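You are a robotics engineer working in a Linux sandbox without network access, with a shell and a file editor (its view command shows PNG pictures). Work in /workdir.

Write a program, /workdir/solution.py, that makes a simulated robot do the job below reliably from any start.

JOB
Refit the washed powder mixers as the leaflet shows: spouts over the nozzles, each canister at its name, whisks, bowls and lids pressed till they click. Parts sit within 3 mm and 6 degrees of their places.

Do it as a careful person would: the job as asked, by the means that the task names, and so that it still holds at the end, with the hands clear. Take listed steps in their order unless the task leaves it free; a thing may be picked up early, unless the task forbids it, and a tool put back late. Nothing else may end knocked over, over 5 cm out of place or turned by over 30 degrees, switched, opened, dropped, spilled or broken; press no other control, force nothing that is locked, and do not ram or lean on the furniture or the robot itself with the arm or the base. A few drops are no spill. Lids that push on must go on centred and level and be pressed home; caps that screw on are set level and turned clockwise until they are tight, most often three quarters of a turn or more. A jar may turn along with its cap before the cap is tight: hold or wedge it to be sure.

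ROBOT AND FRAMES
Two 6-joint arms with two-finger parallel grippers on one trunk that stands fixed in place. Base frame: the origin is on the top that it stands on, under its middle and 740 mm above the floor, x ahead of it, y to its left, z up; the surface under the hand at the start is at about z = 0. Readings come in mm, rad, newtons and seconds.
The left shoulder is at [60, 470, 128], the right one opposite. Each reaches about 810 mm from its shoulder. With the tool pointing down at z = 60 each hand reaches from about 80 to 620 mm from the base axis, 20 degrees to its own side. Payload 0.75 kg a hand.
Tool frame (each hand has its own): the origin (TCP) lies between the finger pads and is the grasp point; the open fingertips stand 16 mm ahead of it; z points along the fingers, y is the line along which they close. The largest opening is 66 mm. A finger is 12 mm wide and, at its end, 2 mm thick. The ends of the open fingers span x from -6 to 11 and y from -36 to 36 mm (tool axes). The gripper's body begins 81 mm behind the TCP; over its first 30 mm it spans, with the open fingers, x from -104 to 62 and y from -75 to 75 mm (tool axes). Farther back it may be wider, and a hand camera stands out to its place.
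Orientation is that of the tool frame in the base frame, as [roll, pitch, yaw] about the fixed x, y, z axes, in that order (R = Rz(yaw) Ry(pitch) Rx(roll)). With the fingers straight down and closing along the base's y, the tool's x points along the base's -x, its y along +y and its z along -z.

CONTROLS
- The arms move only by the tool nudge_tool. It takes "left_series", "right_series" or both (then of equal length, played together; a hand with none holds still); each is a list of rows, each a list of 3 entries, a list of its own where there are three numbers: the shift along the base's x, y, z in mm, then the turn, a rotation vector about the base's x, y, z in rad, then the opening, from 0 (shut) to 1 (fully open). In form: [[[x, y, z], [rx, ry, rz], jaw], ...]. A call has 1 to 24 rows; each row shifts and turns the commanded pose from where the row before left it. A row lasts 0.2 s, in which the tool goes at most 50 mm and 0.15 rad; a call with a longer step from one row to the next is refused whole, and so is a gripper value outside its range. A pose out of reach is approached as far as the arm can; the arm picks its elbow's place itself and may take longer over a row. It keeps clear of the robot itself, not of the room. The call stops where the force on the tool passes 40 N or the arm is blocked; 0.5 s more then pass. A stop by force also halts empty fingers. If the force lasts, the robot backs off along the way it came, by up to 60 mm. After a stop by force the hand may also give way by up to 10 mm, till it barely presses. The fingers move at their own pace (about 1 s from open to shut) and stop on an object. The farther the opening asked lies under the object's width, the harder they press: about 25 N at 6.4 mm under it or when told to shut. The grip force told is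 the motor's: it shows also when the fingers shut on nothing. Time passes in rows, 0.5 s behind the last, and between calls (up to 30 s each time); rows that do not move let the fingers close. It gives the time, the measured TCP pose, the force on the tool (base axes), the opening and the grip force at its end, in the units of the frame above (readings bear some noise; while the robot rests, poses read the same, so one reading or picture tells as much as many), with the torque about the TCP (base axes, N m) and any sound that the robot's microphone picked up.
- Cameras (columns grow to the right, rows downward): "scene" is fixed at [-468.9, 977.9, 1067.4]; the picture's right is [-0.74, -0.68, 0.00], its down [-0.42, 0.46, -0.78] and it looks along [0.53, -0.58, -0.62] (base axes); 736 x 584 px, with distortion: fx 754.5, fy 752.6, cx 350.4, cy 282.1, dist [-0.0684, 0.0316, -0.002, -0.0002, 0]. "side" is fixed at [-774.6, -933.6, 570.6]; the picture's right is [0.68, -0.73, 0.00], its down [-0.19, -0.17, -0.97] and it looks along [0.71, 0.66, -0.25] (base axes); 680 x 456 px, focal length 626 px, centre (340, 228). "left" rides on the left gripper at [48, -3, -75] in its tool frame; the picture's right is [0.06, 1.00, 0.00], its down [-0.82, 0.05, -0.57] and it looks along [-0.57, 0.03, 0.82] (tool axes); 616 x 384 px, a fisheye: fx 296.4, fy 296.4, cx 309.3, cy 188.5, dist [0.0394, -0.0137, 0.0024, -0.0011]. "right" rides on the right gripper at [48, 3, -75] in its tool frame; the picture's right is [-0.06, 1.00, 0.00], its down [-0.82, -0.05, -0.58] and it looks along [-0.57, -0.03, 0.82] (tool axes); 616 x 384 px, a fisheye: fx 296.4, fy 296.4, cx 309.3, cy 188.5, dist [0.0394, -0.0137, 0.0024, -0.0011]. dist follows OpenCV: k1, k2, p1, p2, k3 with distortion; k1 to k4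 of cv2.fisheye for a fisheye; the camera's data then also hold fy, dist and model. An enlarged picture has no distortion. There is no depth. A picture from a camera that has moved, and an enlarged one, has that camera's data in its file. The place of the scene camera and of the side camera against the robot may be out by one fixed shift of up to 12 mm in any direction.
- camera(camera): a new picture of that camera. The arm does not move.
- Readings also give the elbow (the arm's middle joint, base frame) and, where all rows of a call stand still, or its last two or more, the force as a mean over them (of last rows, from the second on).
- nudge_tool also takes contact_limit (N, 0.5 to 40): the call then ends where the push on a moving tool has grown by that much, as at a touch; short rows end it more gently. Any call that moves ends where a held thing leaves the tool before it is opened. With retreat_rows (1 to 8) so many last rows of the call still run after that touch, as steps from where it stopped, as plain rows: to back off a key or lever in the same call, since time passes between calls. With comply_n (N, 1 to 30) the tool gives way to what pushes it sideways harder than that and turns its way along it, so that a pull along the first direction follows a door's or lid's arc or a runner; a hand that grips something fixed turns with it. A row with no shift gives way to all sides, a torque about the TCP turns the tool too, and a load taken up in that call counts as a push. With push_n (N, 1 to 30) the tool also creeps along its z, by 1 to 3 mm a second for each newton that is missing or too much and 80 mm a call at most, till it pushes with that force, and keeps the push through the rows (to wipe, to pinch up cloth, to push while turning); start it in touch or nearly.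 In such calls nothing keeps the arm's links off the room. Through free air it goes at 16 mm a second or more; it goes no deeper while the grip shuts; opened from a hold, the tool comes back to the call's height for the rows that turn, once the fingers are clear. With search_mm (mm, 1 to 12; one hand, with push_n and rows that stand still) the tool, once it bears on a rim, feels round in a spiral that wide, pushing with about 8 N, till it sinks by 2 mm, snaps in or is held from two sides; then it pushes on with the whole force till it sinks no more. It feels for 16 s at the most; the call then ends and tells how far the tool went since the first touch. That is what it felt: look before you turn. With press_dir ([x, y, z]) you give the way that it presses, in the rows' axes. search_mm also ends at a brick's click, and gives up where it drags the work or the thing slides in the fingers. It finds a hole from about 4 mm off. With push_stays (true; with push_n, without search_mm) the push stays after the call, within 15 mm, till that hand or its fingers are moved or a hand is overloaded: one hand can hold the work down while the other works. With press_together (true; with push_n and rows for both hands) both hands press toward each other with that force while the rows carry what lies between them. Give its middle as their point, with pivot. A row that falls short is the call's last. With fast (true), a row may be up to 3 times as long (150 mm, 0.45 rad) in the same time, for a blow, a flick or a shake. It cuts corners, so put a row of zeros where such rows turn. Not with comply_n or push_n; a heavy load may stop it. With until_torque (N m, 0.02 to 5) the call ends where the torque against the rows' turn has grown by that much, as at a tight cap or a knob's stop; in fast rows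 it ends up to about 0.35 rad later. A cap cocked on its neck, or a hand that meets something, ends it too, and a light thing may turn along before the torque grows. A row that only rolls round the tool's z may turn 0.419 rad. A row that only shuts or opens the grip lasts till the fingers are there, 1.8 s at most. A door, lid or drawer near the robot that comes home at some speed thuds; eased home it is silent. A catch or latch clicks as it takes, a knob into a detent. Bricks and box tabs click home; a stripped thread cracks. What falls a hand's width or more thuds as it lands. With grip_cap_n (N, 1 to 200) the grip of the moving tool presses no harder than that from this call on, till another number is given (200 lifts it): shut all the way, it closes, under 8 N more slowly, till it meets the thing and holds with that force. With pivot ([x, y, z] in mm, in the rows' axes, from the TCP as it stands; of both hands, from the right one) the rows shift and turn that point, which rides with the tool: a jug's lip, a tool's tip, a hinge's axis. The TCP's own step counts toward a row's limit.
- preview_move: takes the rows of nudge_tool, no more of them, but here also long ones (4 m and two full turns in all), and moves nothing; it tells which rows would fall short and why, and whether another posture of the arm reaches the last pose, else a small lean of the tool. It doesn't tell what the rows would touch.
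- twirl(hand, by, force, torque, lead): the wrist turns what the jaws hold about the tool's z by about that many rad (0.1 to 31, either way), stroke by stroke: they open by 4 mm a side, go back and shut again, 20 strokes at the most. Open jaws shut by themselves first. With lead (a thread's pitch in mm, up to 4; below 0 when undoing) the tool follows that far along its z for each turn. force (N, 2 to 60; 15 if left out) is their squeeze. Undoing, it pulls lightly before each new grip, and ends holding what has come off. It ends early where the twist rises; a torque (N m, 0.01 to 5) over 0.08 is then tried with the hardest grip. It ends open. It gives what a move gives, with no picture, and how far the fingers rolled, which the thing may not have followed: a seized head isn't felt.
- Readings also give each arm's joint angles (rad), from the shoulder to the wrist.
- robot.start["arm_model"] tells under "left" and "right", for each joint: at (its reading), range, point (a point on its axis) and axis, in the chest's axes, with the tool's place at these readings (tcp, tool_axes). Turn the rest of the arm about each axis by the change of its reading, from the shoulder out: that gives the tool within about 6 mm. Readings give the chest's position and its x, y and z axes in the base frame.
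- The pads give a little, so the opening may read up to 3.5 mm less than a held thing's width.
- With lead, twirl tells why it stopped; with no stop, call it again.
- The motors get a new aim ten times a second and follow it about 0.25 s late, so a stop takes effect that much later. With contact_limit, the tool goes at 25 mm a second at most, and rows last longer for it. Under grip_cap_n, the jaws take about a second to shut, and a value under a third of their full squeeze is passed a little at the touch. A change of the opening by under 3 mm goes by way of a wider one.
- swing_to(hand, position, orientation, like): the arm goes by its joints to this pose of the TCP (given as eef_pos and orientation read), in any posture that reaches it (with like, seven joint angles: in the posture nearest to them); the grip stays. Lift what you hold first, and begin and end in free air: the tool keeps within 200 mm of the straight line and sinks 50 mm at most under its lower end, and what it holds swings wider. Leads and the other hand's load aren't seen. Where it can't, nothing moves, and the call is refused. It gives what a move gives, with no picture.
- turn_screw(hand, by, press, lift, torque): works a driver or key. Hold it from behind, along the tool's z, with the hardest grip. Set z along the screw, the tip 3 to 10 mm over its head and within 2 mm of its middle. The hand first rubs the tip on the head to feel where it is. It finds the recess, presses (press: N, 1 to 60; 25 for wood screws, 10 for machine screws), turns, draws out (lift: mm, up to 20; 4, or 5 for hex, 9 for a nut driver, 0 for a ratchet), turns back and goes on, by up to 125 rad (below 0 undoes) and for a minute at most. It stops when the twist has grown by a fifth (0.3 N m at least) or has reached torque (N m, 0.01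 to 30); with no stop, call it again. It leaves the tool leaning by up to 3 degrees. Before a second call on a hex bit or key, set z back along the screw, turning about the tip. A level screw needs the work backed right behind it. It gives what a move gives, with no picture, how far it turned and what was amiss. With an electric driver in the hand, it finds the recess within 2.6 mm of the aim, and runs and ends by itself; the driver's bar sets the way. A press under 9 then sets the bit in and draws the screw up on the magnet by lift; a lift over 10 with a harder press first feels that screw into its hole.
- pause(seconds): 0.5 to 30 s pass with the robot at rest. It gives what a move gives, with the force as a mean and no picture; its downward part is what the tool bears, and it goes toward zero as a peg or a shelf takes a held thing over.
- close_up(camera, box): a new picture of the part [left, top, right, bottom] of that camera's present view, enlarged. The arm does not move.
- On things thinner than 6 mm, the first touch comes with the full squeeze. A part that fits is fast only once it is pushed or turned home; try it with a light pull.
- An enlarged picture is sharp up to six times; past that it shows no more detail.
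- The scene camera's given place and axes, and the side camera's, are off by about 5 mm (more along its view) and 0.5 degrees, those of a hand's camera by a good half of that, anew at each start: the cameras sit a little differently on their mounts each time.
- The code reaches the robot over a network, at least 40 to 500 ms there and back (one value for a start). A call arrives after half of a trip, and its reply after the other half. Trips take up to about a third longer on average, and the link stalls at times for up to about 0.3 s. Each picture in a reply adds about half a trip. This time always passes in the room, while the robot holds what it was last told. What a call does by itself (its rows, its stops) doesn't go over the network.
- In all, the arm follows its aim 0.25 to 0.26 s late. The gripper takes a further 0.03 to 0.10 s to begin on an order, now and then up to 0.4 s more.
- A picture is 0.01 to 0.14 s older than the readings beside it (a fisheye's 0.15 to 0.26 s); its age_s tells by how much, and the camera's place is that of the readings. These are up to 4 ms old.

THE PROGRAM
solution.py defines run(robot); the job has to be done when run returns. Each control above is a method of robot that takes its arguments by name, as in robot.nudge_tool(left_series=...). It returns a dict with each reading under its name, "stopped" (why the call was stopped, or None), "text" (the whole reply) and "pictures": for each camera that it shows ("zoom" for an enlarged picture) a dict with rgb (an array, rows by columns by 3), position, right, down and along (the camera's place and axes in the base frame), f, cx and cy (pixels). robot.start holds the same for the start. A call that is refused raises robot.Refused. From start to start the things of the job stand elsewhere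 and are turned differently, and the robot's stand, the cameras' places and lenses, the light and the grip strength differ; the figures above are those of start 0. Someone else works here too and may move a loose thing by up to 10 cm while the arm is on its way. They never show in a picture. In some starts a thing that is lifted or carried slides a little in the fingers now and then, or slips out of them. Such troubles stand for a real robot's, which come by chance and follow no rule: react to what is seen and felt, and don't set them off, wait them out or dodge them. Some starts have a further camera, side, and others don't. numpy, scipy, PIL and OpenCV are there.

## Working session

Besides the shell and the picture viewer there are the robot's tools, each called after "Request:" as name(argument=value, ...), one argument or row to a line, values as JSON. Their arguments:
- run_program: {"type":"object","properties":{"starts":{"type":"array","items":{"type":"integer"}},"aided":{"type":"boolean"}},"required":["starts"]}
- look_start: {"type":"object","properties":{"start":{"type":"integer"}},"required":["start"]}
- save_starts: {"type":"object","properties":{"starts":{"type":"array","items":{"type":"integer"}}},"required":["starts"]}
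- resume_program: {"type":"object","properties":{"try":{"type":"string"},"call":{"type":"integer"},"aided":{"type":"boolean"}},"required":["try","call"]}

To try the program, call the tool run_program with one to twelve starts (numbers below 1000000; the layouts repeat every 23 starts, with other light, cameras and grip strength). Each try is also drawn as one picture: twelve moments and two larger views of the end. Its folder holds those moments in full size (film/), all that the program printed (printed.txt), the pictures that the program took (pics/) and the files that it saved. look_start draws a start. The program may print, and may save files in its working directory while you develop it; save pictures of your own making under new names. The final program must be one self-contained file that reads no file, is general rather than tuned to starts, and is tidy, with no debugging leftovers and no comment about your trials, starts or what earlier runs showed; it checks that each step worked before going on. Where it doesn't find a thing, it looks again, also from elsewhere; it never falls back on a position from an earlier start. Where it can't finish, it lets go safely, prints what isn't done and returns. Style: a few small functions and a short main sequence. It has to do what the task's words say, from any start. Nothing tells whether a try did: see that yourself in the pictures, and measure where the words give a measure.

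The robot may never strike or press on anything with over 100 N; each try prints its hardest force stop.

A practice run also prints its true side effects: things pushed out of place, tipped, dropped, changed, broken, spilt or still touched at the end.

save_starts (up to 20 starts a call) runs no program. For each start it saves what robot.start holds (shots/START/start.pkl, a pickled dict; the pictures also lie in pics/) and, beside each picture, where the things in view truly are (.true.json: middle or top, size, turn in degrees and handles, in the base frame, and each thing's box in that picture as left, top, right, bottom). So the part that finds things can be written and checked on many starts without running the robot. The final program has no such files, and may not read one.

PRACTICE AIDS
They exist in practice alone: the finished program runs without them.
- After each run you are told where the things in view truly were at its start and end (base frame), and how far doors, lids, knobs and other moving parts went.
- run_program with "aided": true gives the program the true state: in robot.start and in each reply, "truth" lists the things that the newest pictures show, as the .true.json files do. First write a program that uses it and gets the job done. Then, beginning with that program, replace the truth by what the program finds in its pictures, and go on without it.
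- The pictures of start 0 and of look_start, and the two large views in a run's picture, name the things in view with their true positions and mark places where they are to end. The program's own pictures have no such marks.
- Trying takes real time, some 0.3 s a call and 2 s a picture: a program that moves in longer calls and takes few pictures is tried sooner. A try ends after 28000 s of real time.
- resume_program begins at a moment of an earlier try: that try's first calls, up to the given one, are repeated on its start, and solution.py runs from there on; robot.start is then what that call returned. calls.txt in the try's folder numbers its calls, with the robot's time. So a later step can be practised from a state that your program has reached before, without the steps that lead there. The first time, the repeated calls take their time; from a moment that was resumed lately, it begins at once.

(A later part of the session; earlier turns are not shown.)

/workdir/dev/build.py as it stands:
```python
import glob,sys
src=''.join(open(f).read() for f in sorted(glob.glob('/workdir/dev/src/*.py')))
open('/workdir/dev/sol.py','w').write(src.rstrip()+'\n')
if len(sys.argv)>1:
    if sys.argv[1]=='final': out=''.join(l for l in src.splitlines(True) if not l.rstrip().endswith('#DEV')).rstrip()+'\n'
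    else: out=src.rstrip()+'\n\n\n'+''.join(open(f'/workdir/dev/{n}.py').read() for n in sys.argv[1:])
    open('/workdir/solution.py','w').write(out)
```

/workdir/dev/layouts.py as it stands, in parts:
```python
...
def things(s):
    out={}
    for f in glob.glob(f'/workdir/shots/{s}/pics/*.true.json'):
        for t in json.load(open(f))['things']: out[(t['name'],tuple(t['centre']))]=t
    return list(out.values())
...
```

```bash
cd /workdir; cat dev/src/k_bench.py dev/src/l_find.py dev/src/l_survey.py
```

```text
# --------------------------------------------------------------- the bench

UNSEEN = [cuboid(0, 800, -650, 650, 0, 110), cuboid(170, 560, -200, 200, 0, 150), cuboid(560, 800, -650, 650, 0, 270)]


class Bench:
    """All that the program knows of the table."""

    def __init__(self, robot):
        self.arms = [Arm(robot, side) for side in ("left", "right")]
        self.gauge, self.wall, self.area, self.things, self.lost = None, None, None, [], {}

    def standing(self, without=None):
        return [thing for thing in self.things if thing is not without and thing.in_hand is None]

    def loose(self, kind):
        return [thing for thing in self.things if thing.kind is kind and thing.lane is None]

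    def lose(self, part):
        """Forget where a part is, but for where to look first."""
        self.things.remove(part)
        self.lost[part.kind] = part.T[:3, 3] * [1, 1, 0]

    def is_seated(self, kind, lane):
        return any(thing.kind is kind and thing.lane == lane for thing in self.things)

    def seat(self, kind, lane):
        return self.gauge.machine @ flat(kind.seat[0], lane, kind.seat[1])

    def solids(self, without=None):
        if self.wall is None:
            return ROBOT_SOLIDS + UNSEEN
        return (ROBOT_SOLIDS + [self.wall] + set_at(self.gauge.machine, MACHINE_SOLIDS)
                + [solid for thing in self.standing(without) for solid in set_at(thing.T, thing.kind.solids)])

    def screens(self, near, without=None):
        """The machine and the things that may hide something at that place."""
        return sum((thing.kind.shape.edgeless().placed(thing.T) for thing in self.standing(without)
                    if norm(thing.T[:2, 3] - near[:2, 3]) < 170), MACHINE.edgeless().placed(self.gauge.machine))

    def landmark(self, without=None):
        """The shape of the machine with the larger parts that it has on by now."""
        return sum((thing.kind.shape.placed(inv(self.gauge.machine) @ thing.T) for thing in self.standing(without)
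                    if thing.lane and thing.kind not in (SEAL, WHISK, NOZZLE)), MACHINE)

    def clear_for(self, arm):
        """Send the other arm home."""
        for other in self.arms:
            if other is not arm and norm(other.tool()[:3, 3] - home(other)[:3, 3]) > 40:
                travel(other, home(other), self.solids())


def around(T, kind, margin):
    points = kind.shape.edges[:, :3]
    return apply(T, list(itertools.product(*zip(points.min(0) - margin, points.max(0) + margin))))


def pixels_for(view, T, mm):
    return int(mm * view.focal[0] / norm(T[:3, 3] - view.camera[:3, 3]))


# ----------------------------------------------------------- finding things

STOCK = (LEAFLET, MATCHA, COCOA, LID, LID, TRAP, TRAP, BOWL, BOWL, NOZZLE, NOZZLE, STAND, SEAL, SEAL, WHISK, WHISK)
CELL = 4
TABLE = np.mgrid[-80:860:CELL, -680:680:CELL, :1].astype(float)[..., 0].transpose(1, 2, 0)


def covered(view, shape):
    """The pixels that a shape, given in the room, covers."""
    corners = apply(inv(view.camera), shape.triangles)
    share = np.linspace(0, 1, 5, endpoint=False)[:, None]
    rims = (corners[:, :, None] * (1 - share) + np.roll(corners, -1, 1)[:, :, None] * share).reshape(-1, 15, 3)
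    mask = np.zeros(view.rgb.shape[:2], np.uint8)
    for rim in view.project(rims[(rims[..., 2] > 0).any(1)]):
        cv2.fillPoly(mask, [np.rint(rim).astype(np.int32)], 1)
    return cv2.dilate(mask, np.ones((5, 5))) > 0


def explain(view, thing):
    view.blank |= covered(view, (thing.kind.body + thing.kind.shape).placed(thing.T))


def pixels_at(view, points):
    """The rows and columns at which a view shows points of the room; outside it, its blank corner."""
    pixels = view.project(apply(inv(view.camera), points))
    pixels = np.rint(pixels * view.holds(pixels)[..., None]).astype(int)
    return pixels[..., 1], pixels[..., 0]


def sort_colours(view, machine):
    """Tell each pixel's colour, as against that of the table.  Blank pixels tell nothing."""
    rows, columns = np.indices(view.rgb.shape[:2])
    beyond = np.hypot(columns - view.centre[0], rows - view.centre[1]) > view.focal[0]
    view.blank = beyond | covered(view, view.screens.placed(view.camera) + MACHINE.placed(machine))
    tones = np.log(view.rgb + 6.0)
    warm = (tones[..., 0] - tones[..., 2] > 0.12) & ~view.blank
    at = pixels_at(view, TABLE[30:170:4, 40:-40:4])
    tones -= np.median(tones[at][warm[at]], 0) if warm[at].any() else (5, 4.9, 4.7)
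    light, red, blue = tones.mean(2), tones[..., 0] - tones[..., 1], tones[..., 2] - tones[..., 1]
    grey = (blue - red > 0.15) & (blue - red < 0.5) & (blue > 0.06)
    view.colours = {"table": (np.abs(red) < 0.08) & (np.abs(blue) < 0.09),
                    "red": (red > 0.33) & (blue > -0.3), "amber": (blue < -0.22) & (red > -0.08),
                    "brown": (red > 0.08) & (red < 0.45) & (blue > -0.3) & (light < -0.12),
                    "green": (red < -0.15) & (blue < 0.05), "blue": blue - red > 0.55,
                    "white": grey & (light > 0.05), "grey": grey & (light > -0.95), "black": grey & (light < -0.2)}
    view.blank &= ~((view.colours["red"] | view.colours["amber"]) & (light > -0.7)) | beyond


def agreement(views, colour, points):
    """For each point, the share of the views that show the colour there."""
    hits, seen = 0, 0.2
    for view in views:
        at = pixels_at(view, points)
        hits, seen = hits + (view.colours[colour][at] & ~view.blank[at]), seen + ~view.blank[at]
    return hits / seen


def table_top(views):
    """The cells of TABLE that lie on the table."""
    bare = cv2.morphologyEx(np.uint8(agreement(views, "table", TABLE) > 0.5), cv2.MORPH_OPEN, np.ones((5, 5)))
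    outline = max(cv2.findContours(bare, cv2.RETR_EXTERNAL, cv2.CHAIN_APPROX_SIMPLE)[0], key=cv2.contourArea)
    return cv2.fillConvexPoly(0 * bare, cv2.convexHull(outline), 1) > 0


def stencil(kind, rest):
    """Points that should show a thing's colour and points beside it that should not, with their weights."""
    inner = apply(rest, kind.specks)
    outer = grid(range(-240, 240, 4), range(-240, 240, 4), [0], [0]).T + np.r_[inner.mean(0), 0]
    outer = outer[np.abs(clearances(outer, set_at(rest, kind.solids)) - 9.5) < 3.5, :3]
    outer = outer[norm(outer[:, None, :2] - inner[:, :2], axis=2).min(1) < 28]
    outer = outer[np.linspace(0, len(outer) - 1, 40).astype(int)]
    return np.vstack([inner, outer]), np.r_[np.full(len(inner), 1 / len(inner)), np.full(40, -0.7 / 40)]


def likely_places(share, area, points, weights, yaws, count=5):
    """The few (x, y, yaw) at which the stencil suits a map of TABLE best."""
    half = int(norm(points[:, :2], axis=1).max() / CELL) + 2
    heats = []
    for yaw in yaws:
        kernel = np.zeros((2 * half + 1,) * 2, np.float32)
        np.add.at(kernel, tuple(np.rint(apply(flat(0, 0, 0, yaw), points)[:, :2] / CELL).astype(int).T + half), weights)
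        heats.append(cv2.filter2D(share, -1, kernel) * area)
    heat = np.max(heats, 0)
    rows, columns = np.nonzero((heat == cv2.dilate(heat, np.ones((11, 11)))) & (heat > max(0.05, 0.4 * heat.max())))
    best = np.argsort(-heat[rows, columns])[:count]
    return [np.r_[TABLE[i, j, :2], yaws[np.argmax([h[i, j] for h in heats])]] for i, j in zip(rows[best], columns[best])]


def laid_by_colour(views, colour, points, weights, place, yaws):
    """The pose near a place (x, y, yaw) at which the stencil suits all the views best, and how well."""
    near = grid(*[range(-2, 3)] * 3).T / [1, 1, max(30, norm(points[:, :2], axis=1).max())]
    for changes in (3 * near, yaws[:, None] * Z, 3 * near, 1.5 * near):
        tries = place + changes
        poses = flat(tries[:, 0], tries[:, 1], 0, tries[:, 2])
        scores = agreement(views, colour, apply(poses, points)) ** 2 @ weights
        place = tries[scores.argmax()]
    return poses[scores.argmax()], scores.max()


def laid_by_edges(bench, views, kind, T):
    """T made finer by the edges in the best views, and how well those bear it out."""
    def worth(view):
        return np.mean(~view.blank[pixels_at(view, apply(T, kind.specks))]) ** 2 / norm(T[:3, 3] - view.camera[:3, 3])

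    screens = bench.screens(T)
    upright, mm = T[2, 2] > 0.99, 2 + kind.size.max() / 40
    doubt = spread((mm, mm, 2), (0.5, 0.5, 6) if upright else 8)
    fits = [measure(view, kind.shape, T, doubt, screens, reach=pixels_for(view, T, 1.5 * mm + 30 * (kind is LEAFLET)) + 1, stages=(5, 3, 3))
            for view in sorted(views, key=worth)[-3:] if worth(view) > 0.4 * max(map(worth, views))]
    weights = [np.linalg.inv(np.linalg.inv(fit.weight + 1e-4 * np.eye(6)) + spread(1.5, 0.4)) for fit in fits]
    step = np.linalg.solve(sum(weights) + np.linalg.inv(doubt), sum(w @ offset(fit.T, T) for w, fit in zip(weights, fits)) + STILL)
    return moved(T, step), sum(fit.support * fit.count for fit in fits) / (10 + sum(fit.count for fit in fits))


def with_spout(bench, views, kind, T):
    """T turned so that the spout lies where the views show its colour beside the body, and not where they show none."""
    ways, votes = turned_ways(T, kind.body_turns), 0
    for view in views:
        at = pixels_at(view, apply(ways, kind.spout.specks(30)))
        votes += np.sum((view.colours[kind.colour][at] - 0.35) * ~(view.blank | covered(view, kind.body.placed(T)))[at], 1)
    return laid_by_edges(bench, views, kind, ways[votes.argmax()])[0]


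def find(bench, views, kind):
    """The likeliest thing of that kind among what the views show and nothing else explains, or None."""
    share = np.float32(agreement(views, kind.colour, TABLE + Z * kind.specks[:, 2].mean()) ** 2)
    best, best_score = None, 0.08
    for rest in kind.rests:
        points, weights = stencil(kind, rest)
        yaws = np.arange(0, 360 / (kind.body_turns if rest[2, 2] > 0.99 else 1), 10 if kind.size.max() < 300 else 3) * DEG
        for place in likely_places(share, bench.area, points, weights, yaws):
            near = [view for view in views if not view.blank[pixels_at(view, apply(flat(*place[:2], 0, place[2]), points))].all()]
            T, suits = laid_by_colour(near, kind.colour, points, weights, place, yaws)
            if 0.9 * suits > best_score:
                T, support = laid_by_edges(bench, near, kind, T @ rest)
                trail.append((kind.name, T, suits, support))  #DEV
                if support > 0.3 and suits * support > best_score:
                    best, best_score = Thing(kind, T), suits * support
    if best:
        best.score = best_score  #DEV
        best.T = with_spout(bench, views, kind, best.T) if kind.spout else best.T
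        for view in views:
            explain(view, best)
    return best


def off(solids):
    """The cells of TABLE that these solids leave free."""
    return clearances(np.dstack([TABLE + 15 * Z, 0 * TABLE[..., 0]]), solids) > 8


def matcha_lane(bench, views):
    """The lane whose name plates are green, like the matcha canister's."""
    plates = [apply(bench.gauge.machine, grid(range(94, 112, 2), range(int(y) - 20, int(y) + 21, 2), [TOWER]).T) for y in LANES]
    green = [sum(view.colours["green"][pixels_at(view, plate)].sum() for view in views) for plate in plates]
    log('green', green)  #DEV
    if max(green) < 2 * min(green) + 20:
        raise Trouble("the name plates cannot be told apart")
    return LANES[np.argmax(green)]


def take_stock(bench, views):
    top = table_top(views)
    bench.wall = cuboid(TABLE[top][:, 0].max(), 1500, -1000, 1000, 0, 1000)
    bench.area = (cv2.erode(np.uint8(top), np.ones((13, 13))) > 0) & off(ROBOT_SOLIDS) & (TABLE[..., 0] > -30)
    for kind in STOCK:
        thing = find(bench, views, kind)
        bench.things += [thing] if thing else []
        if thing and kind is LEAFLET:
            bench.area &= off(set_at(thing.T, kind.solids))
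    log('STOCK', *['%s%s%.0f' % (t.kind.name[:3], f1(np.r_[t.T[:3, 3], yaw_of(t.T) / DEG]), 100 * t.score) for t in bench.things]); trail.clear()  #DEV


# ---------------------------------------------------------- looking around

# Where the left hand's camera looks, which way and from how far; the right one does the mirror image.
SURVEY = [((340, 0, 80), (0.45, -0.45, -0.77), 400), ((330, 0, 80), (0.1, -0.6, -0.8), 310), ((330, 0, 80), (0.6, -0.1, -0.8), 310),
          ((150, 90, 0), -Z, 370), ((170, 300, 0), -Z, 370), ((400, 400, 0), -Z, 420), ((510, 130, 0), -Z, 420)]


def viewpoint(arm, target, direction, distance, solids):
    """A tool pose from which the camera sees the target, as nearly along that direction as the arm allows."""
    aim = inv(arm.mount @ pose(rot(0.2 * X), (0, 0, 0)) @ flat(0, 0, distance))
    slant, heading, spin = grid((0, 15, 30, 45), range(0, 360, 30), range(0, 360, 30)) * DEG
    ways = hand_pose(target, heading, slant, heading + spin) @ aim
    astray = np.arccos(np.clip(unit(target - (ways @ arm.mount)[:, :3, 3]) @ unit(direction), -1, 1))
    costs = tool_costs(arm, ways, FULL_GAP, [(-25, 0)], solids) + (astray / 0.25) ** 2
    if np.isinf(costs.min()):
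        raise Trouble("no place to look from")
    return ways[costs.argmin()]


def calibrate_on(bench, view):
    if bench.gauge is None:
        fit = search_machine(view)
        if fit.support > 0.5:
            bench.gauge = Gauge(bench.arms, flat(*fit.T[:2, 3], 0, yaw_of(fit.T)))
    else:
        fit = sight_machine(view, bench.gauge)
    if fit.support > 0.5 and fit.count > 150:
        e = offset(fit.T, bench.gauge.machine)  #DEV
        bench.gauge.add(view, fit)
        log(view.arm.side, view.arm.robot.n, 'sup %.2f n %d' % (fit.support, fit.count), f1(e * K6), 'M', f1(bench.gauge.machine[:3, 3]), 'cam', f1(view.camera[:3, 3]), f1(view.camera[:3, 2]))  #DEV
    else: log(view.arm.side, view.arm.robot.n, 'NO FIT sup %.2f n %d' % (fit.support, fit.count))  #DEV


def tour(bench, arm):
    """Views of the whole of an arm's half of the table, one by one."""
    mirror, solids = np.array([1, np.sign(arm.shoulder[1]), 1]), bench.solids() + UNSEEN
    bench.clear_for(arm)
    for target, direction, distance in SURVEY:
        travel(arm, viewpoint(arm, target * mirror, direction * mirror, distance, solids), solids)
        yield


def survey(bench):
    """Look the table over with both hands, and learn on the way where the machine stands and how the arms err."""
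    views = []
    for arm in bench.arms:
        for _ in tour(bench, arm):
            if arm.mount_support < 0.8:
                find_mount(arm)
            views.append(arm.look())
            calibrate_on(bench, views[-1])
    if bench.gauge is None:
        raise Trouble("the machine was not found")
    for view in views:
        view.camera = view.arm.tool_at(view.joints) @ view.arm.mount
        sort_colours(view, bench.gauge.machine)
    return views


def glance(bench, arm):
    """A view in which all known things are blank."""
    view = arm.look()
    sort_colours(view, bench.gauge.machine)
    for thing in bench.standing():
        explain(view, thing)
    return view


def look_round(bench, place):
    """Views of a place from several sides."""
    arm = min(bench.arms, key=lambda arm: norm(arm.shoulder - place))
    solids = bench.solids() + [cylinder(220, 0, 110, *place[:2])]
    bench.clear_for(arm)
    for heading in (0, 2, 4):
        travel(arm, viewpoint(arm, place, (0.35 * np.cos(heading), 0.35 * np.sin(heading), -1), 340, solids), solids)
        yield glance(bench, arm)


def look_for(bench, kind):
    """Find a part that is missing: first round where it was last, then all over the table."""
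    near = bench.lost.pop(kind, None)
    part = near is not None and find(bench, list(look_round(bench, near)), kind)
    part = part or find(bench, [glance(bench, arm) for arm in bench.arms for _ in tour(bench, arm)], kind)
    log('  LOOKED FOR', kind.name, part and (f1(part.T[:3, 3]), f1(part.T[:3, 2]), part.score)); trail.clear()  #DEV
    if not part:
        raise Trouble(f"a {kind.name} cannot be found")
    bench.things.append(part)
```

```bash
cd /workdir; cat dev/src/m_work.py dev/src/n_main.py; cat dev/x_run.py
```

```text
# ------------------------------------------------------- picking and placing

def see(bench, arm, part, mm):
    """Measure a standing part that is known to so many mm; if it is not there, it is lost."""
    view, upright = arm.look(around(part.T, part.kind, 2 * mm + 6)), part.T[2, 2] > 0.99
    doubt, screens = spread((mm, mm, 2.5), (0.7, 0.7, 4) if upright else 4), bench.screens(part.T, part)
    fit = max((measure(view, part.kind.shape, part.T, doubt, screens, reach=pixels_for(view, part.T, reach), stages=(12, 6, 4))
               for reach in (mm, 2.5 * mm)), key=lambda fit: fit.support)
    log('  see', part.kind.name, arm.robot.n, 'sup %.2f' % fit.support, fit.count, f1(offset(fit.T, part.T) * K6))  #DEV
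    if fit.support < 0.45:
        bench.lose(part)
        raise Trouble(f"the {part.kind.name} is not where it was")
    part.T = fit.T


def holds(arm):
    return arm.load is not None and 0.3 * arm.load.width < arm.read("finger_gap") < arm.load.width + 5


def held_shape(arm):
    """The shape of the held part; a seal that is gripped across is pressed flat."""
    part = arm.load
    scale = min(1, (arm.read("finger_gap") + 0.5) / part.width) if part.kind is SEAL and part.width > 30 else 1
    return part.kind.shape.placed(inv(part.in_hand) @ np.diag([1, scale, 1, 1]) @ part.in_hand)


def sight_load(arm, view):
    """Measure how the part sits in the fingers, in which it may have slid or swung."""
    part, tool = arm.load, arm.tool()
    if not holds(arm):
        raise Trouble(f"the {part.kind.name} is not in the fingers")
    doubt = both(tool[:3, :3]) @ spread((3, 1, 3), (2, 6, 3)) @ both(tool[:3, :3]).T
    fits = []
    for swing, mm in ((0, 1.5), (0, 8), (10, 8), (-10, 8), (22, 8), (-22, 8)):
        T = tool @ pose(rot(swing * DEG * Y)) @ part.in_hand
        A = lever(T[:3, 3] - tool[:3, 3])
        fits.append(measure(view, held_shape(arm), T, A @ doubt @ A.T, reach=pixels_for(view, tool, mm), stages=(12, 6, 4)))
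        best = max(fits, key=lambda fit: fit.support - 0.01 * norm(fit.T[:3, 3] - (tool @ part.in_hand)[:3, 3]))
        if len(fits) > 1 and best.support > 0.62:
            break
    log('  held', arm.robot.n, 'sup %.2f' % best.support, best.count, f1(offset(best.T, tool @ part.in_hand) * K6), len(fits), 'gap', arm.read('finger_gap'))  #DEV
    if best.support > 0.45:
        part.in_hand = inv(tool) @ best.T


def sight_machine_closely(bench, arm, view, part):
    """Put the hand's pose right by the machine, past a part."""
    machine, T = bench.gauge.machine, part.T if part.in_hand is None else arm.tool() @ part.in_hand
    screens = part.kind.shape.edgeless().placed(T)
    for thing in bench.standing(part):
        screens += thing.kind.shape.edgeless().placed(thing.T) if thing.lane else NOTHING
    fit = measure(view, bench.landmark(part), machine, camera_doubt(view, machine, 2, 0.4), screens,
                  reach=pixels_for(view, T, 3), stages=(9, 5, 3, 3))
    before = arm.tool()  #DEV
    if fit.support > 0.42:
        arm.fix = machine @ inv(fit.T) @ arm.fix
        view.camera = arm.tool() @ arm.mount
    log('  mach sup %.2f' % fit.support, fit.count, f1(offset(arm.tool(), before) * K6))  #DEV


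def take(bench, pick):
    """Pick a part up."""
    arm, part, kind = pick.arm, pick.part, pick.part.kind
    log('TAKE', kind.name, arm.side, 'call', arm.robot.n, 'cost %.1f' % pick.cost, 'lean %.0f' % (np.arccos(-pick.held[2, 2]) / DEG), 'width', pick.width, 'direct', pick.direct)  #DEV
    bench.clear_for(arm)
    arm.jaw, arm.fix = opening(pick.width) / FULL_GAP, np.eye(4)
    travel(arm, backed(part.T @ pick.open, *approach(pick.steep, 60)), bench.solids())
    see(bench, arm, part, 6)
    arm.settle(backed(part.T @ pick.open, *approach(pick.steep, 20)), within=2.5, level=5)
    see(bench, arm, part, 1.5)
    arm.settle(part.T @ pick.open, within=1.5, level=2)
    part.in_hand, part.width, arm.load = inv(arm.tool()) @ part.T @ pick.open @ inv(pick.held), pick.width, part
    part.in_hand[1, 3] -= (part.in_hand @ pick.held)[1, 3]
    arm.grip(0, grip_cap_n=kind.squeeze)
    log('  gap', arm.read('finger_gap'), arm.read('grip_force'), f1(offset(part.T @ pick.open, arm.tool()) * K6))  #DEV
    if not holds(arm) or arm.slide(backed(arm.tool(), *lift(pick.steep, part.T))):
        raise Trouble(f"the {kind.name} did not come up")
    sight_load(arm, arm.look(around(arm.tool() @ part.in_hand, kind, 12)))


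def sight(bench, arm, seat):
    """Measure the held part and the hand against the machine; tell how far the part is from the seat."""
    part = arm.load
    view = arm.look(np.vstack([around(arm.tool() @ part.in_hand, part.kind, 8), around(seat, part.kind, 45)]))
    sight_load(arm, view)
    sight_machine_closely(bench, arm, view, part)
    return offset(arm.tool() @ part.in_hand, seat)


def tell(arm, seat, tag):  #DEV
    log('  ', tag, f1(offset(arm.tool() @ arm.load.in_hand, seat) * K6), 'F', f1(arm.read('contact_force')), 'gap', arm.read('finger_gap'))  #DEV


def push(arm, force, rows=6, **options):
    """Bear down with that force, and tell whether something clicked."""
    arm.play([STILL] * rows, push_n=force, press_dir=[0, 0, -1], **options)
    return clicked(arm)


def clicked(arm):
    return "snap" in (arm.reading.get("heard") or "")


def best_turn(bench, arm, T):
    """Of the poses that look the same as T, the one that the hand reaches best with its load."""
    part = arm.load
    ways = turned_ways(T, part.kind.turns)
    costs = tool_costs(arm, ways @ inv(part.in_hand), part.width, place_way(part.kind.hover), bench.solids())
    log('  turn cost %.1f' % costs.min())  #DEV
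    if np.isinf(costs.min()):
        raise Trouble(f"the {part.kind.name} cannot be set there as it is held")
    return ways[costs.argmin()]


def lower_to(arm, T, height, **options):
    arm.settle(backed(T @ inv(arm.load.in_hand), height, 0), arm.load.in_hand[:3, 3], **options)


def is_home(miss):
    return norm(miss[:2]) < 2.8 and miss[2] < 2.6 and norm(miss[3:5]) < 5 * DEG


def press_home(bench, arm, seat):
    """Lower the held part from just over its seat and press it in, feeling for the way if need be."""
    part, kind = arm.load, arm.load.kind
    arm.slide(shifted(arm.tool(), seat[:3, 3] - (arm.tool() @ part.in_hand)[:3, 3]), 0.7)
    tell(arm, seat, 'down')  #DEV
    click = clicked(arm) or push(arm, 5)
    tell(arm, seat, 'push')  #DEV
    if not click and sight(bench, arm, seat)[2] > (kind.depth - 3 if kind.clicks else 2.6):
        click = push(arm, 8, search_mm=4)
        tell(arm, seat, 'search')  #DEV
    if not kind.clicks:
        return kind is SEAL or sight(bench, arm, seat)[2] < kind.depth - 4
    for force in (13, 20, 28):
        click = click or push(arm, force)
        tell(arm, seat, 'push%d' % force)  #DEV
    return click


def let_go(arm, T):
    """Take the strain out of the arm, open and draw back, leaving the part at T."""
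    part = arm.load
    push(arm, 1, 4, comply_n=1)
    arm.grip(opening(part.width), grip_cap_n=200)
    tell(arm, T, 'open')  #DEV
    part.T, part.in_hand, arm.load = T, None, None
    arm.slide(backed(arm.tool(), 15, 40))


def check_seat(bench, arm, part):
    """Look whether a part that was let go sits in its seat; if not, it is loose again."""
    view = arm.look(around(part.T, part.kind, 35))
    sight_machine_closely(bench, arm, view, part)
    fits = [measure(view, part.kind.shape, part.T, spread(mm, 2 * mm), bench.screens(part.T, part),
                    reach=pixels_for(view, part.T, 2 * mm), stages=(12, 6, 4)) for mm in (1, 5)]
    fit = fits[int(fits[1].support > fits[0].support + 0.1)]
    log('  CHECK', part.kind.name, arm.robot.n, *['sup %.2f ' % f.support + f1(offset(f.T, part.T) * K6) for f in fits])  #DEV
    if fit.support < 0.25:
        bench.lose(part)
        raise Trouble(f"the {part.kind.name} is not in its seat")
    if fit.support > 0.55 and not is_home(0.8 * offset(fit.T, part.T)):
        part.T, part.lane = fit.T, None
        raise Trouble(f"the {part.kind.name} does not sit right")


def put_on(bench, arm, lane):
    """Seat the held part."""
    part, kind = arm.load, arm.load.kind
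    seat = best_turn(bench, arm, bench.seat(kind, lane))
    travel(arm, backed(seat @ inv(part.in_hand), kind.hover + 3, 0), bench.solids())
    for _ in range(3):
        sight(bench, arm, seat)
        lower_to(arm, seat, kind.depth + 9, within=1.5)
        sight(bench, arm, seat)
        lower_to(arm, seat, kind.depth + 3.5, within=0.8, heading=min(0.025, 0.9 / kind.size.max()))
        tell(arm, seat, 'over')  #DEV
        if press_home(bench, arm, seat):
            let_go(arm, seat)
            part.lane = lane
            return check_seat(bench, arm, part)
        arm.slide(backed(arm.tool(), kind.depth + 12 - (arm.tool() @ part.in_hand - seat)[2, 3], 0))
    raise Trouble(f"the {kind.name} does not go home")


def put_down(bench, arm):
    """Set the held part down on the table, at a place from which it can be taken to a seat."""
    part = arm.load
    arm.fix = np.eye(4)
    T = best_turn(bench, arm, stopover(bench, arm, bench.seat(part.kind, part.bound)))
    travel(arm, backed(T @ inv(part.in_hand), 30, 0), bench.solids())
    sight_load(arm, arm.look(around(T, part.kind, 30)))
    lower_to(arm, T, 3, within=3)
    push(arm, 3)
    tell(arm, T, 'set down')  #DEV
    T = arm.tool() @ part.in_hand
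    let_go(arm, flat(*T[:2, 3], 0, yaw_of(T)))


# ----------------------------------------------------------------- the job

def rider(bench, part):
    """The loose part that lies on this one, or else the part itself."""
    for other in bench.standing(part):
        points = apply(other.T, other.kind.specks)
        above = points[:, 2].mean() > apply(part.T, part.kind.specks)[:, 2].mean()
        inside = clearances(np.insert(points, 3, 0, axis=1), set_at(part.T, part.kind.solids)) < -1
        if other.kind is NOZZLE and other.lane is None and above and inside.any():
            other.bound = LANES[0] if other.T[1, 3] > bench.gauge.machine[1, 3] else LANES[1]
            return other
    return part


def next_pick(bench, kind, lanes):
    """The easiest pick that brings a part of that kind nearer to one of the lanes."""
    while len(bench.loose(kind)) < len(lanes):
        look_for(bench, kind)
    picks = []
    for part, part.bound in zip(sorted(bench.loose(kind), key=lambda part: -part.T[1, 3]), lanes):
        top = rider(bench, part)
        picks.append(plan_pick(bench, top, bench.seat(kind, part.bound) if top is part else None))
    pick = min(picks, key=lambda pick: pick.cost + 3 * (not pick.direct))
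    if np.isinf(pick.cost):
        raise Trouble(f"no hand can get at the {pick.part.kind.name}")
    return pick


def free_hands(bench):
    """After trouble: set down what is still held, and take the open hands up and away from the work."""
    for arm in bench.arms:
        part = arm.load
        if part:
            arm.grip(0)
        if holds(arm):
            arm.slide(backed(arm.tool(), 25, 0))
            put_down(bench, arm)
        elif part:
            part.T, part.in_hand, arm.load = arm.tool() @ part.in_hand, None, None
            bench.lose(part)
            arm.grip(opening(part.width), grip_cap_n=200)
        if arm.tool()[2, 3] < 120:
            arm.slide(backed(arm.tool(), 25, 25))
        arm.fix = np.eye(4)


def refit(bench, kind, lanes):
    """Seat a part of that kind in each of the lanes, trying anew after any trouble."""
    troubled = False
    for _ in range(12):
        save(bench)  #DEV
        try:
            if troubled:
                free_hands(bench)
            troubled, empty = False, [lane for lane in lanes if not bench.is_seated(kind, lane)]
            if not empty:
                return
            pick = next_pick(bench, kind, empty)
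            take(bench, pick)
            if pick.direct:
                put_on(bench, pick.arm, pick.part.bound)
            else:
                put_down(bench, pick.arm)
        except Trouble as trouble:
            print(f"Trying again: {trouble}")
            troubled = True
    raise Trouble(f"the {kind.name} could not be fitted")


def steps(matcha):
    """The leaflet's steps, given the lane that is named MATCHA."""
    return ([(kind, LANES) for kind in (SEAL, WHISK, NOZZLE, BOWL, TRAP)]
            + [(MATCHA, [matcha]), (COCOA, [-matcha]), (LID, LANES)])


def park(bench):
    """Let go of anything still held and take both hands home."""
    for _ in range(3):
        try:
            free_hands(bench)
            return bench.clear_for(None)
        except Trouble as trouble:
            print(f"While parking: {trouble}")


def report(bench):
    for kind, lanes in steps(LANES[0]):
        missing = len(lanes) - sum(thing.kind is kind and thing.lane is not None for thing in bench.things)
        if missing:
            print(f"Not done: {missing} {kind.name} still to be fitted")


def run(robot):
    bench = Bench(robot)
    try:
        views = survey(bench)
        take_stock(bench, views)
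        for kind, lanes in steps(matcha_lane(bench, views)):
            refit(bench, kind, lanes)
    except Trouble as trouble:
        print(f"Giving up: {trouble}")
    park(bench)
    report(bench)
import sys,time,pickle,traceback,glob; sys.path.insert(0,'/workdir/dev')
from rec import Recorder
KINDS=[SEAL,WHISK,NOZZLE,BOWL,TRAP,MATCHA,COCOA,LID,STAND,LEAFLET]
def save(b):
    A=[{k:(v.__dict__ if k=='lens' else b.things.index(v) if k=='load' and v else v) for k,v in a.__dict__.items() if k!='robot'} for a in b.arms]
    TH=[{**t.__dict__,'kind':KINDS.index(t.kind)} for t in b.things]
    pickle.dump((A,b.gauge.machine,TH,b.wall,b.area,{KINDS.index(k):v for k,v in b.lost.items()}),open(f'ck_{b.arms[0].robot.n}.pkl','wb'))
def restore(robot,path,n):
    A,M,TH,wall,area,lost=pickle.load(open(glob.glob(f'/workdir/runs/{path}/ck_{n}.pkl')[0],'rb')); b=Bench.__new__(Bench); b.arms=[]; b.things=[]
    if robot: robot.n=n
    b.wall,b.area,b.lost=wall,area,{KINDS[k]:v for k,v in lost.items()}
    for d in TH: t=Thing(None,None); t.__dict__.update(d); t.kind=KINDS[d['kind']]; b.things.append(t)
    for d in A:
        a=Arm.__new__(Arm); a.__dict__.update(d); a.robot=robot; a.lens=View.__new__(View); a.lens.__dict__.update(d['lens']); b.arms.append(a)
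        a.load=None if d['load'] is None else b.things[d['load']]
    b.gauge=Gauge(b.arms,M)
    return b
_run=run
def run(robot):
    out=sys.stdout; sys.stdout=open('log.txt','w',buffering=1); t=time.time(); robot=Recorder(robot)
    try:
        if RESUME:
            b=restore(robot,*RESUME); free_hands(b)
            for kind,lanes in steps(55.0): refit(b,kind,lanes)
            b.clear_for(None)
        else: _run(robot)
    except Exception: print(traceback.format_exc()[-1200:])
    print('END real %.0f cpu %.0f calls %d'%(time.time()-t,time.process_time(),robot.n))
RESUME=None
```

```bash
cd /workdir; export OMP_NUM_THREADS=1 OPENBLAS_NUM_THREADS=1; cat dev/t9.py dev/mock.py; cat dev/post.py; cat dev/stat.py; python3 dev/build.py x_run
```

```text
from mock import *
import time,sol
sol.log=lambda *a: out.append(a[0].split()[-1])
for s in map(int,sys.argv[1].split(',')):
    out=[]; b=mock(s); out=[]; t0=time.time()
    for k in (SEAL,WHISK,NOZZLE,BOWL,TRAP,MATCHA,COCOA,LID):
        P=sorted([t for t in b.things if t.kind is k],key=lambda t:-t.T[1,3]); L={MATCHA:[55],COCOA:[-55]}.get(k,LANES); out.append('|'+k.name[:2])
        for p,y in zip(P,L):
          for i in range(3):
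            try: pk=plan_pick(b,p,b.seat(k,y)); ok=pk.direct
            except Trouble as e: out.append('FAIL'); break
            sk=offset(pk.open,pk.held)
            out.append('%s%.0f'%(pk.arm.side[0],pk.cost)+('' if np.any(np.all(np.isclose(k.grasps.open,pk.open),(1,2))) else '(R%.0f s%d)'%(norm(sk[3:])/DEG,pk.steep)))
            if ok: break
            p.in_hand=inv(pk.held); p.width=pk.width; pk.arm.load=p; p.T=stopover(b,pk.arm,b.seat(k,y)); p.in_hand=None; pk.arm.load=None; out.append('>(%.0f,%.0f)'%tuple(p.T[:2,3]))
          p.T=b.seat(k,y)
    print(s,'%.0fs'%(time.time()-t0),' '.join(out))
"""a bench from the truth, for offline planning"""
from surv import *; from truth import from_truth; from layouts import things,AM
LEAF={1:(692,284),2:(627,411),3:(647,275),4:(628,391),7:(638,362),8:(664,342),13:(634,318),16:(690,387),22:(631,370)}
_b=get(1)[0]
def mock(s):
    b=pickle.loads(pickle.dumps(_b)); m=np.mean(AM[s],0); b.gauge.machine=flat(m[0],m[1]); b.things=[]
    for a in b.arms: a.errors[:]=0
    for t in things(s):
        k,T=from_truth(t)
        if k is STAND: T=T@flat(0,0,0,np.pi/2)
        if k is NOZZLE and t['tilt']>30:
            bb,V=get(s); take_stock(bb,V); T=min((x.T for x in bb.things if x.kind is NOZZLE),key=lambda U:norm(U[:2,3]-T[:2,3]))
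        b.things.append(Thing(k,T))
    if not any(t.kind is LEAFLET for t in b.things): b.things.append(Thing(LEAFLET,flat(*LEAF.get(s,(660,380)))))
    b.wall=cuboid(b.things[-1].T[0,3]+100 if b.things[-1].kind is LEAFLET else 750,1500,-1000,1000,0,1000)
    return b
"""post mortem helpers"""
from tools import *; from rec import load
import glob,sol
exec(open('/workdir/dev/x_run.py').read().split('_run=run')[0])
sol.save=lambda b:None
def bench_at(path,n):
    ks=sorted(int(f.split('ck_')[1][:-4]) for f in glob.glob(f'/workdir/runs/{path}/ck_*.pkl'))
    return restore(None,path,max(k for k in ks if k<=n))
_C={}
def calls(path):
    if path not in _C: _C[path]=load(glob.glob(f'/workdir/runs/{path}')[0]+'/calls.pkl')
    return _C[path]
def view_at(path,n,b=None,off=0):
    b=b or bench_at(path,n); C=calls(path); n-=off; name,kw,r=C[n]; arm=b.arms[kw['camera']=='right']; m=n
    while f'{arm.side}_eef_pos' not in C[m][2]: m-=1
    arm.reading=C[m][2]; v=View(list(r['pictures'].values())[0]); v.arm,v.joints,v.gap=arm,arm.joints(),arm.read('finger_gap')
    v.camera,v.screens=arm.tool()@arm.mount,fingers(v.gap).placed(inv(arm.mount)).edgeless()
    return b,arm,v
import sys,glob,re
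run,kind=sys.argv[1],sys.argv[2]
for p in sorted(glob.glob(f'/workdir/runs/{run}_start*/log.txt')):
    for blk in open(p).read().split('TAKE ')[1:]:
        if not blk.startswith(kind): continue
        L=blk.split('\n'); out=[p.split('start')[1][:-8],re.sub(r'.*(left|right) call (\d+).*lean (\d+).*',lambda m:m[1][0]+m[2]+' L'+m[3],L[0])]
        for l in L[1:]:
            w=l.split()
            if w and w[0] in('over','down','push','search','open') or w and w[0].startswith('push'):
                v=re.search(r'\[(.*?)\]',l)[1].split()
                if w[0] in ('over','down','search','open') or len(sys.argv)>3: out.append(w[0][:2]+'('+' '.join(v[:3])+')')
            if w and w[0]=='CHECK': out.append('CK '+' '.join(a+'('+' '.join(b.split()[:3])+')' for a,b in re.findall(r'sup (\S+) \[(.*?)\]',l)))
            if w and w[0]=='Trying': out.append('!'+l[14:44])
            if w and w[0]=='HEARD': out.append('*'+w[-1])
        print(*out)
```

```bash
cd /workdir; export OMP_NUM_THREADS=1 OPENBLAS_NUM_THREADS=1; (timeout 560 python3 -u dev/t9.py 0,1,2,3,4,5,6,7,8,9,10,11 > /tmp/t9a.txt 2>&1 &) ; timeout 560 python3 -u dev/t9.py 12,13,14,15,16,17,18,19,20,21,22 > /tmp/t9b.txt 2>&1; sleep 15; cat /tmp/t9a.txt /tmp/t9b.txt
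```

```text
0 10s |se l0 l0 |wh l0 l0 |no l0 r0 |bo r0 0.0 >(150,-60) l0 r0 |st l0 r0 |ma r0 0.1 >(120,-120) l0 |co l2 |li l1 r0 3.0 >(300,-330) r3
1 7s |se l0 l1 |wh l0 l6(R20 s0) 0.1 >(150,120) r0 |no r6 r0 |bo r0 r0 |st l0 r1 |ma r2 |co l0 0.2 >(150,0) r0 |li l4 r5
2 3s |se l0 r0 |wh l0 r0 |no r1 r0 |bo r1 r0 |st l0 l1 |ma r0 0.3 >(120,30) l0 |co l2 |li l0 r2
3 14s |se l0 r0 |wh l0 r0 |no l1 r0 |bo r0 0.0 >(180,-60) l0 r0 |st l0 r10(R30 s0) 0.0 >(420,-330) r0 |ma r0 1.0 >(150,-150) l1 |co l0 1.1 >(150,120) r1 |li l2 r2
4 6s |se l0 l1 |wh l0 l0 |no r0 r0 |bo r0 0.1 >(120,30) l0 r0 |st l0 l0 |ma r0 1.2 >(90,60) l0 |co l6 |li l0 r4
5 3s |se l0 l0 |wh l0 r0 |no r0 r0 |bo r0 r0 |st l0 r3 |ma r3 |co l0 1.0 >(120,150) r1 |li l2 r2
6 10s |se l0 l1 |wh l0 r0 |no l0 r0 |bo r0 0.0 >(150,-60) l0 r0 |st l0 l4(R0 s1) 0.0 >(390,270) l0 |ma r0 0.5 >(150,-150) l0 |co l2 |li l1 r4
7 4s |se l0 r0 |wh l0 r4 |no l0 r0 |bo r1 r0 |st l0 l0 |ma r0 0.6 >(120,60) l0 |co l3 |li l0 r3
12 9s |se l0 l1 |wh l0 l0 |no l0 r0 |bo r1 r0 |st l3 r0 |ma r0 0.4 >(150,-150) l0 |co l0 1.6 >(150,180) r2 |li l2 r4
13 10s |se l0 r0 |wh l7(R20 s0) 0.1 >(360,270) l0 l0 |no l0 r0 |bo r0 0.1 >(120,-60) l0 r0 |st l0 l0 |ma r0 0.2 >(90,-90) l0 |co l2 |li l0 r3
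14 6s |se l0 l0 |wh l0 l7 |no l0 r0 |bo r0 0.0 >(120,-60) l0 r0 |st l0 l0 |ma r0 0.4 >(120,0) l0 |co l2 |li l0 r2
15 4s |se l0 r0 |wh l0 l1 |no r0 r0 |bo r0 r0 |st l0 r0 |ma r2 |co l0 0.2 >(120,0) r0 |li l3 r0
Traceback (most recent call last):
  File "/workdir/dev/t9.py", line 15, in <module>
    p.in_hand=inv(pk.held); p.width=pk.width; pk.arm.load=p; p.T=stopover(b,pk.arm,b.seat(k,y)); p.in_hand=None; pk.arm.load=None; out.append('>(%.0f,%.0f)'%tuple(p.T[:2,3]))
                                                                 ~~~~~~~~^^^^^^^^^^^^^^^^^^^^^^
  File "/workdir/dev/sol.py", line 1079, in stopover
    raise Trouble(f"no free place for the {kind.name}")
sol.Trouble: no free place for the nozzle
```

```bash
cd /workdir; export OMP_NUM_THREADS=1 OPENBLAS_NUM_THREADS=1; tail -n 4 /tmp/t9a.txt; timeout 560 python3 -u dev/t9.py 17,18,19,20,21,22; python3 - <<'E'
import sys; sys.path.insert(0,'dev')
from layouts import things
for s in (3,16):
    for t in things(s):
        if 'nozzle' in t['name']: print(s,t)
E
grep -n -E "nozzle" runs/022_start39/log.txt | head -40
```

```text
5 3s |se l0 l0 |wh l0 r0 |no r0 r0 |bo r0 r0 |st l0 r3 |ma r3 |co l0 1.0 >(120,150) r1 |li l2 r2
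6 10s |se l0 l1 |wh l0 r0 |no l0 r0 |bo r0 0.0 >(150,-60) l0 r0 |st l0 l4(R0 s1) 0.0 >(390,270) l0 |ma r0 0.5 >(150,-150) l0 |co l2 |li l1 r4
7 4s |se l0 r0 |wh l0 r4 |no l0 r0 |bo r1 r0 |st l0 l0 |ma r0 0.6 >(120,60) l0 |co l3 |li l0 r3
8 8s |se l0 l9(R10 s1) 0.2 >(120,120) r0 |wh l0 l0 |no l0 r0 |bo r3 r0 |st l0 r0 |ma r0 1.0 >(150,-150) l1 |co l0 1.1 >(150,120) r1 |li l1 r9(R32 s0) 1.5 >(330,-330) r1
17 2s |se l1 r0 |wh l0 l1 |no r0 r0 |bo r0 r0 |st l0 r0 |ma r1 |co l0 0.3 >(150,90) r0 |li l2 r0
18 5s |se l0 l1 |wh l0 r0 |no l0 r0 |bo r0 r0 |st l0 r0 |ma r0 1.0 >(120,-150) l1 |co l0 1.0 >(120,150) r1 |li l2 r2
19 11s |se l0 l0 |wh l0 r0 |no r0 r0 |bo r1 r0 |st l0 r6(R10 s1) 0.0 >(450,-330) r0 |ma r0 1.0 >(150,-150) l1 |co l0 1.1 >(150,120) r1 |li l1 r2
20 3s |se l0 r0 |wh l0 l0 |no l0 r0 |bo r2 r0 |st l0 l0 |ma r0 0.2 >(120,0) l0 |co l2 |li l0 r2
21 7s |se l0 r1 |wh l3(R10 s1) 0.1 >(300,330) l0 r0 |no l0 r0 |bo l2 r0 |st l0 l1 |ma r0 0.1 >(90,-120) l0 |co l1 |li l1 r2
22 7s |se l0 l0 |wh l0 l0 |no r0 r13 |bo r1 r0 |st l0 l0 |ma r0 1.5 >(90,-180) l1 |co l0 0.7 >(120,150) r0 |li l1 l4 1.1 >(150,180) r1
3 {'name': 'drink nozzle', 'centre': [101.0, -108.0, 14.0], 'size': [23.0, 22.0, 34.0], 'yaw': -14.0, 'tilt': 64, 'foot_top_z': [-6.0, 35.0]}
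3 {'name': 'drink nozzle', 'centre': [84.0, -221.0, 17.0], 'size': [23.0, 22.0, 34.0], 'yaw': -133.0, 'tilt': 0, 'foot_top_z': [0.0, 34.0]}
3 {'name': 'nozzle stand', 'centre': [255.0, -215.0, 11.0], 'size': [100.0, 50.0, 22.0], 'yaw': -90.0, 'tilt': 0, 'foot_top_z': [0.0, 22.0], 'box': [-24, 35, -5, 70]}
16 {'name': 'drink nozzle', 'centre': [242.0, -78.0, 10.0], 'size': [23.0, 22.0, 34.0], 'yaw': 77.0, 'tilt': 80, 'foot_top_z': [-9.0, 28.0], 'box': [171, -11, 201, 25]}
16 {'name': 'drink nozzle', 'centre': [233.0, -276.0, 10.0], 'size': [23.0, 22.0, 34.0], 'yaw': -137.0, 'tilt': 80, 'foot_top_z': [-7.0, 27.0], 'box': [44, 15, 76, 45]}
16 {'name': 'nozzle stand', 'centre': [224.0, -205.0, 11.0], 'size': [100.0, 50.0, 22.0], 'yaw': -76.0, 'tilt': 0, 'foot_top_z': [0.0, 22.0], 'box': [59, -31, 148, 48]}
117:TAKE nozzle left call 125 cost 1.0 lean 30 width 23.1 direct True
118:  see nozzle 128 sup 0.72 156 [1.0 0.4 -0.6 0.5 -1.2 -0.2]
120:  see nozzle 130 sup 0.75 153 [0.1 -0.6 0.8 0.0 -0.6 -1.2]
141:  CHECK nozzle 155 sup 0.68 [0.6 0.2 0.0 -0.5 0.5 -0.1] sup 0.68 [0.8 -0.1 0.7 -1.1 -0.1 -5.0]
142:TAKE nozzle right call 155 cost 12.0 lean 50 width 23.1 direct True
143:  see nozzle 159 sup 0.71 140 [0.4 -0.3 1.9 -1.3 -0.2 -0.5]
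145:  see nozzle 165 sup 0.70 142 [-0.0 0.1 0.0 0.2 -0.6 0.1]
148:Trying again: the nozzle did not come up
149:  LOOKED FOR nozzle ('[232.4 -260.2 6.2]', '[0.2 -0.9 0.2]', np.float64(0.6229840262451302))
150:TAKE nozzle right call 180 cost 14.8 lean 50 width 23.1 direct True
151:  see nozzle 182 sup 0.71 142 [0.2 0.4 1.2 1.2 -0.0 -1.7]
153:  see nozzle 185 sup 0.73 142 [-0.4 0.0 -0.3 0.5 0.0 0.1]
156:TAKE nozzle right call 190 cost 10.8 lean 50 width 23.1 direct True
157:  see nozzle 192 sup 0.72 142 [0.1 -0.1 0.4 -0.4 -0.1 -0.0]
159:  see nozzle 194 sup 0.73 142 [-0.2 -0.2 -0.4 0.3 0.1 0.1]
162:TAKE nozzle right call 196 cost 10.7 lean 50 width 23.1 direct True
163:  see nozzle 198 sup 0.70 142 [-0.1 -0.2 0.4 -0.3 -0.0 -0.0]
165:  see nozzle 200 sup 0.72 142 [0.1 0.2 -0.4 0.3 0.1 0.0]
168:TAKE nozzle right call 203 cost 10.9 lean 50 width 23.1 direct True
169:  see nozzle 205 sup 0.72 142 [0.2 -0.0 0.5 -0.3 -0.0 -0.0]
171:  see nozzle 207 sup 0.72 142 [-0.1 -0.1 -0.6 0.3 0.0 0.0]
174:TAKE nozzle right call 210 cost 11.0 lean 50 width 23.1 direct True
175:  see nozzle 212 sup 0.71 142 [0.3 -0.1 0.6 -0.3 -0.2 -0.1]
177:  see nozzle 214 sup 0.74 142 [-0.4 0.2 -0.4 0.3 0.1 0.1]
180:TAKE nozzle right call 216 cost 10.4 lean 50 width 23.1 direct True
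181:  see nozzle 218 sup 0.72 140 [0.3 -0.2 0.2 -0.4 -0.2 -0.1]
183:  see nozzle 220 sup 0.72 142 [-0.0 0.4 -0.2 0.4 0.1 0.2]
186:TAKE nozzle right call 222 cost 10.8 lean 50 width 23.1 direct True
187:  see nozzle 224 sup 0.73 142 [0.3 -0.2 0.5 -0.3 -0.1 -0.1]
189:  see nozzle 226 sup 0.75 142 [-0.5 0.1 -0.6 0.3 0.0 0.1]
193:Trying again: the nozzle did not come up
201:TAKE nozzle right call 241 cost 0.1 lean 0 width 23.1 direct True
202:  see nozzle 243 sup 0.71 154 [1.1 0.4 1.9 0.2 -0.0 0.0]
204:  see nozzle 245 sup 0.72 156 [0.2 0.4 -0.6 0.1 -0.1 -0.1]
211:  LOOKED FOR nozzle ('[183.9 -297.3 0.2]', '[-0.0 0.0 1.0]', np.float64(0.4326598265795837))
212:TAKE nozzle right call 259 cost 0.1 lean 0 width 23.1 direct True
213:  see nozzle 261 sup 0.69 152 [0.0 1.0 1.4 -0.4 -0.2 0.4]
215:  see nozzle 263 sup 0.74 154 [-0.0 0.6 -0.6 0.6 -0.1 0.1]
237:  CHECK nozzle 287 sup 0.38 [1.3 1.6 -0.0 -0.7 1.8 -0.1] sup 0.40 [3.3 -1.2 -5.6 -1.1 -1.2 0.0]
```

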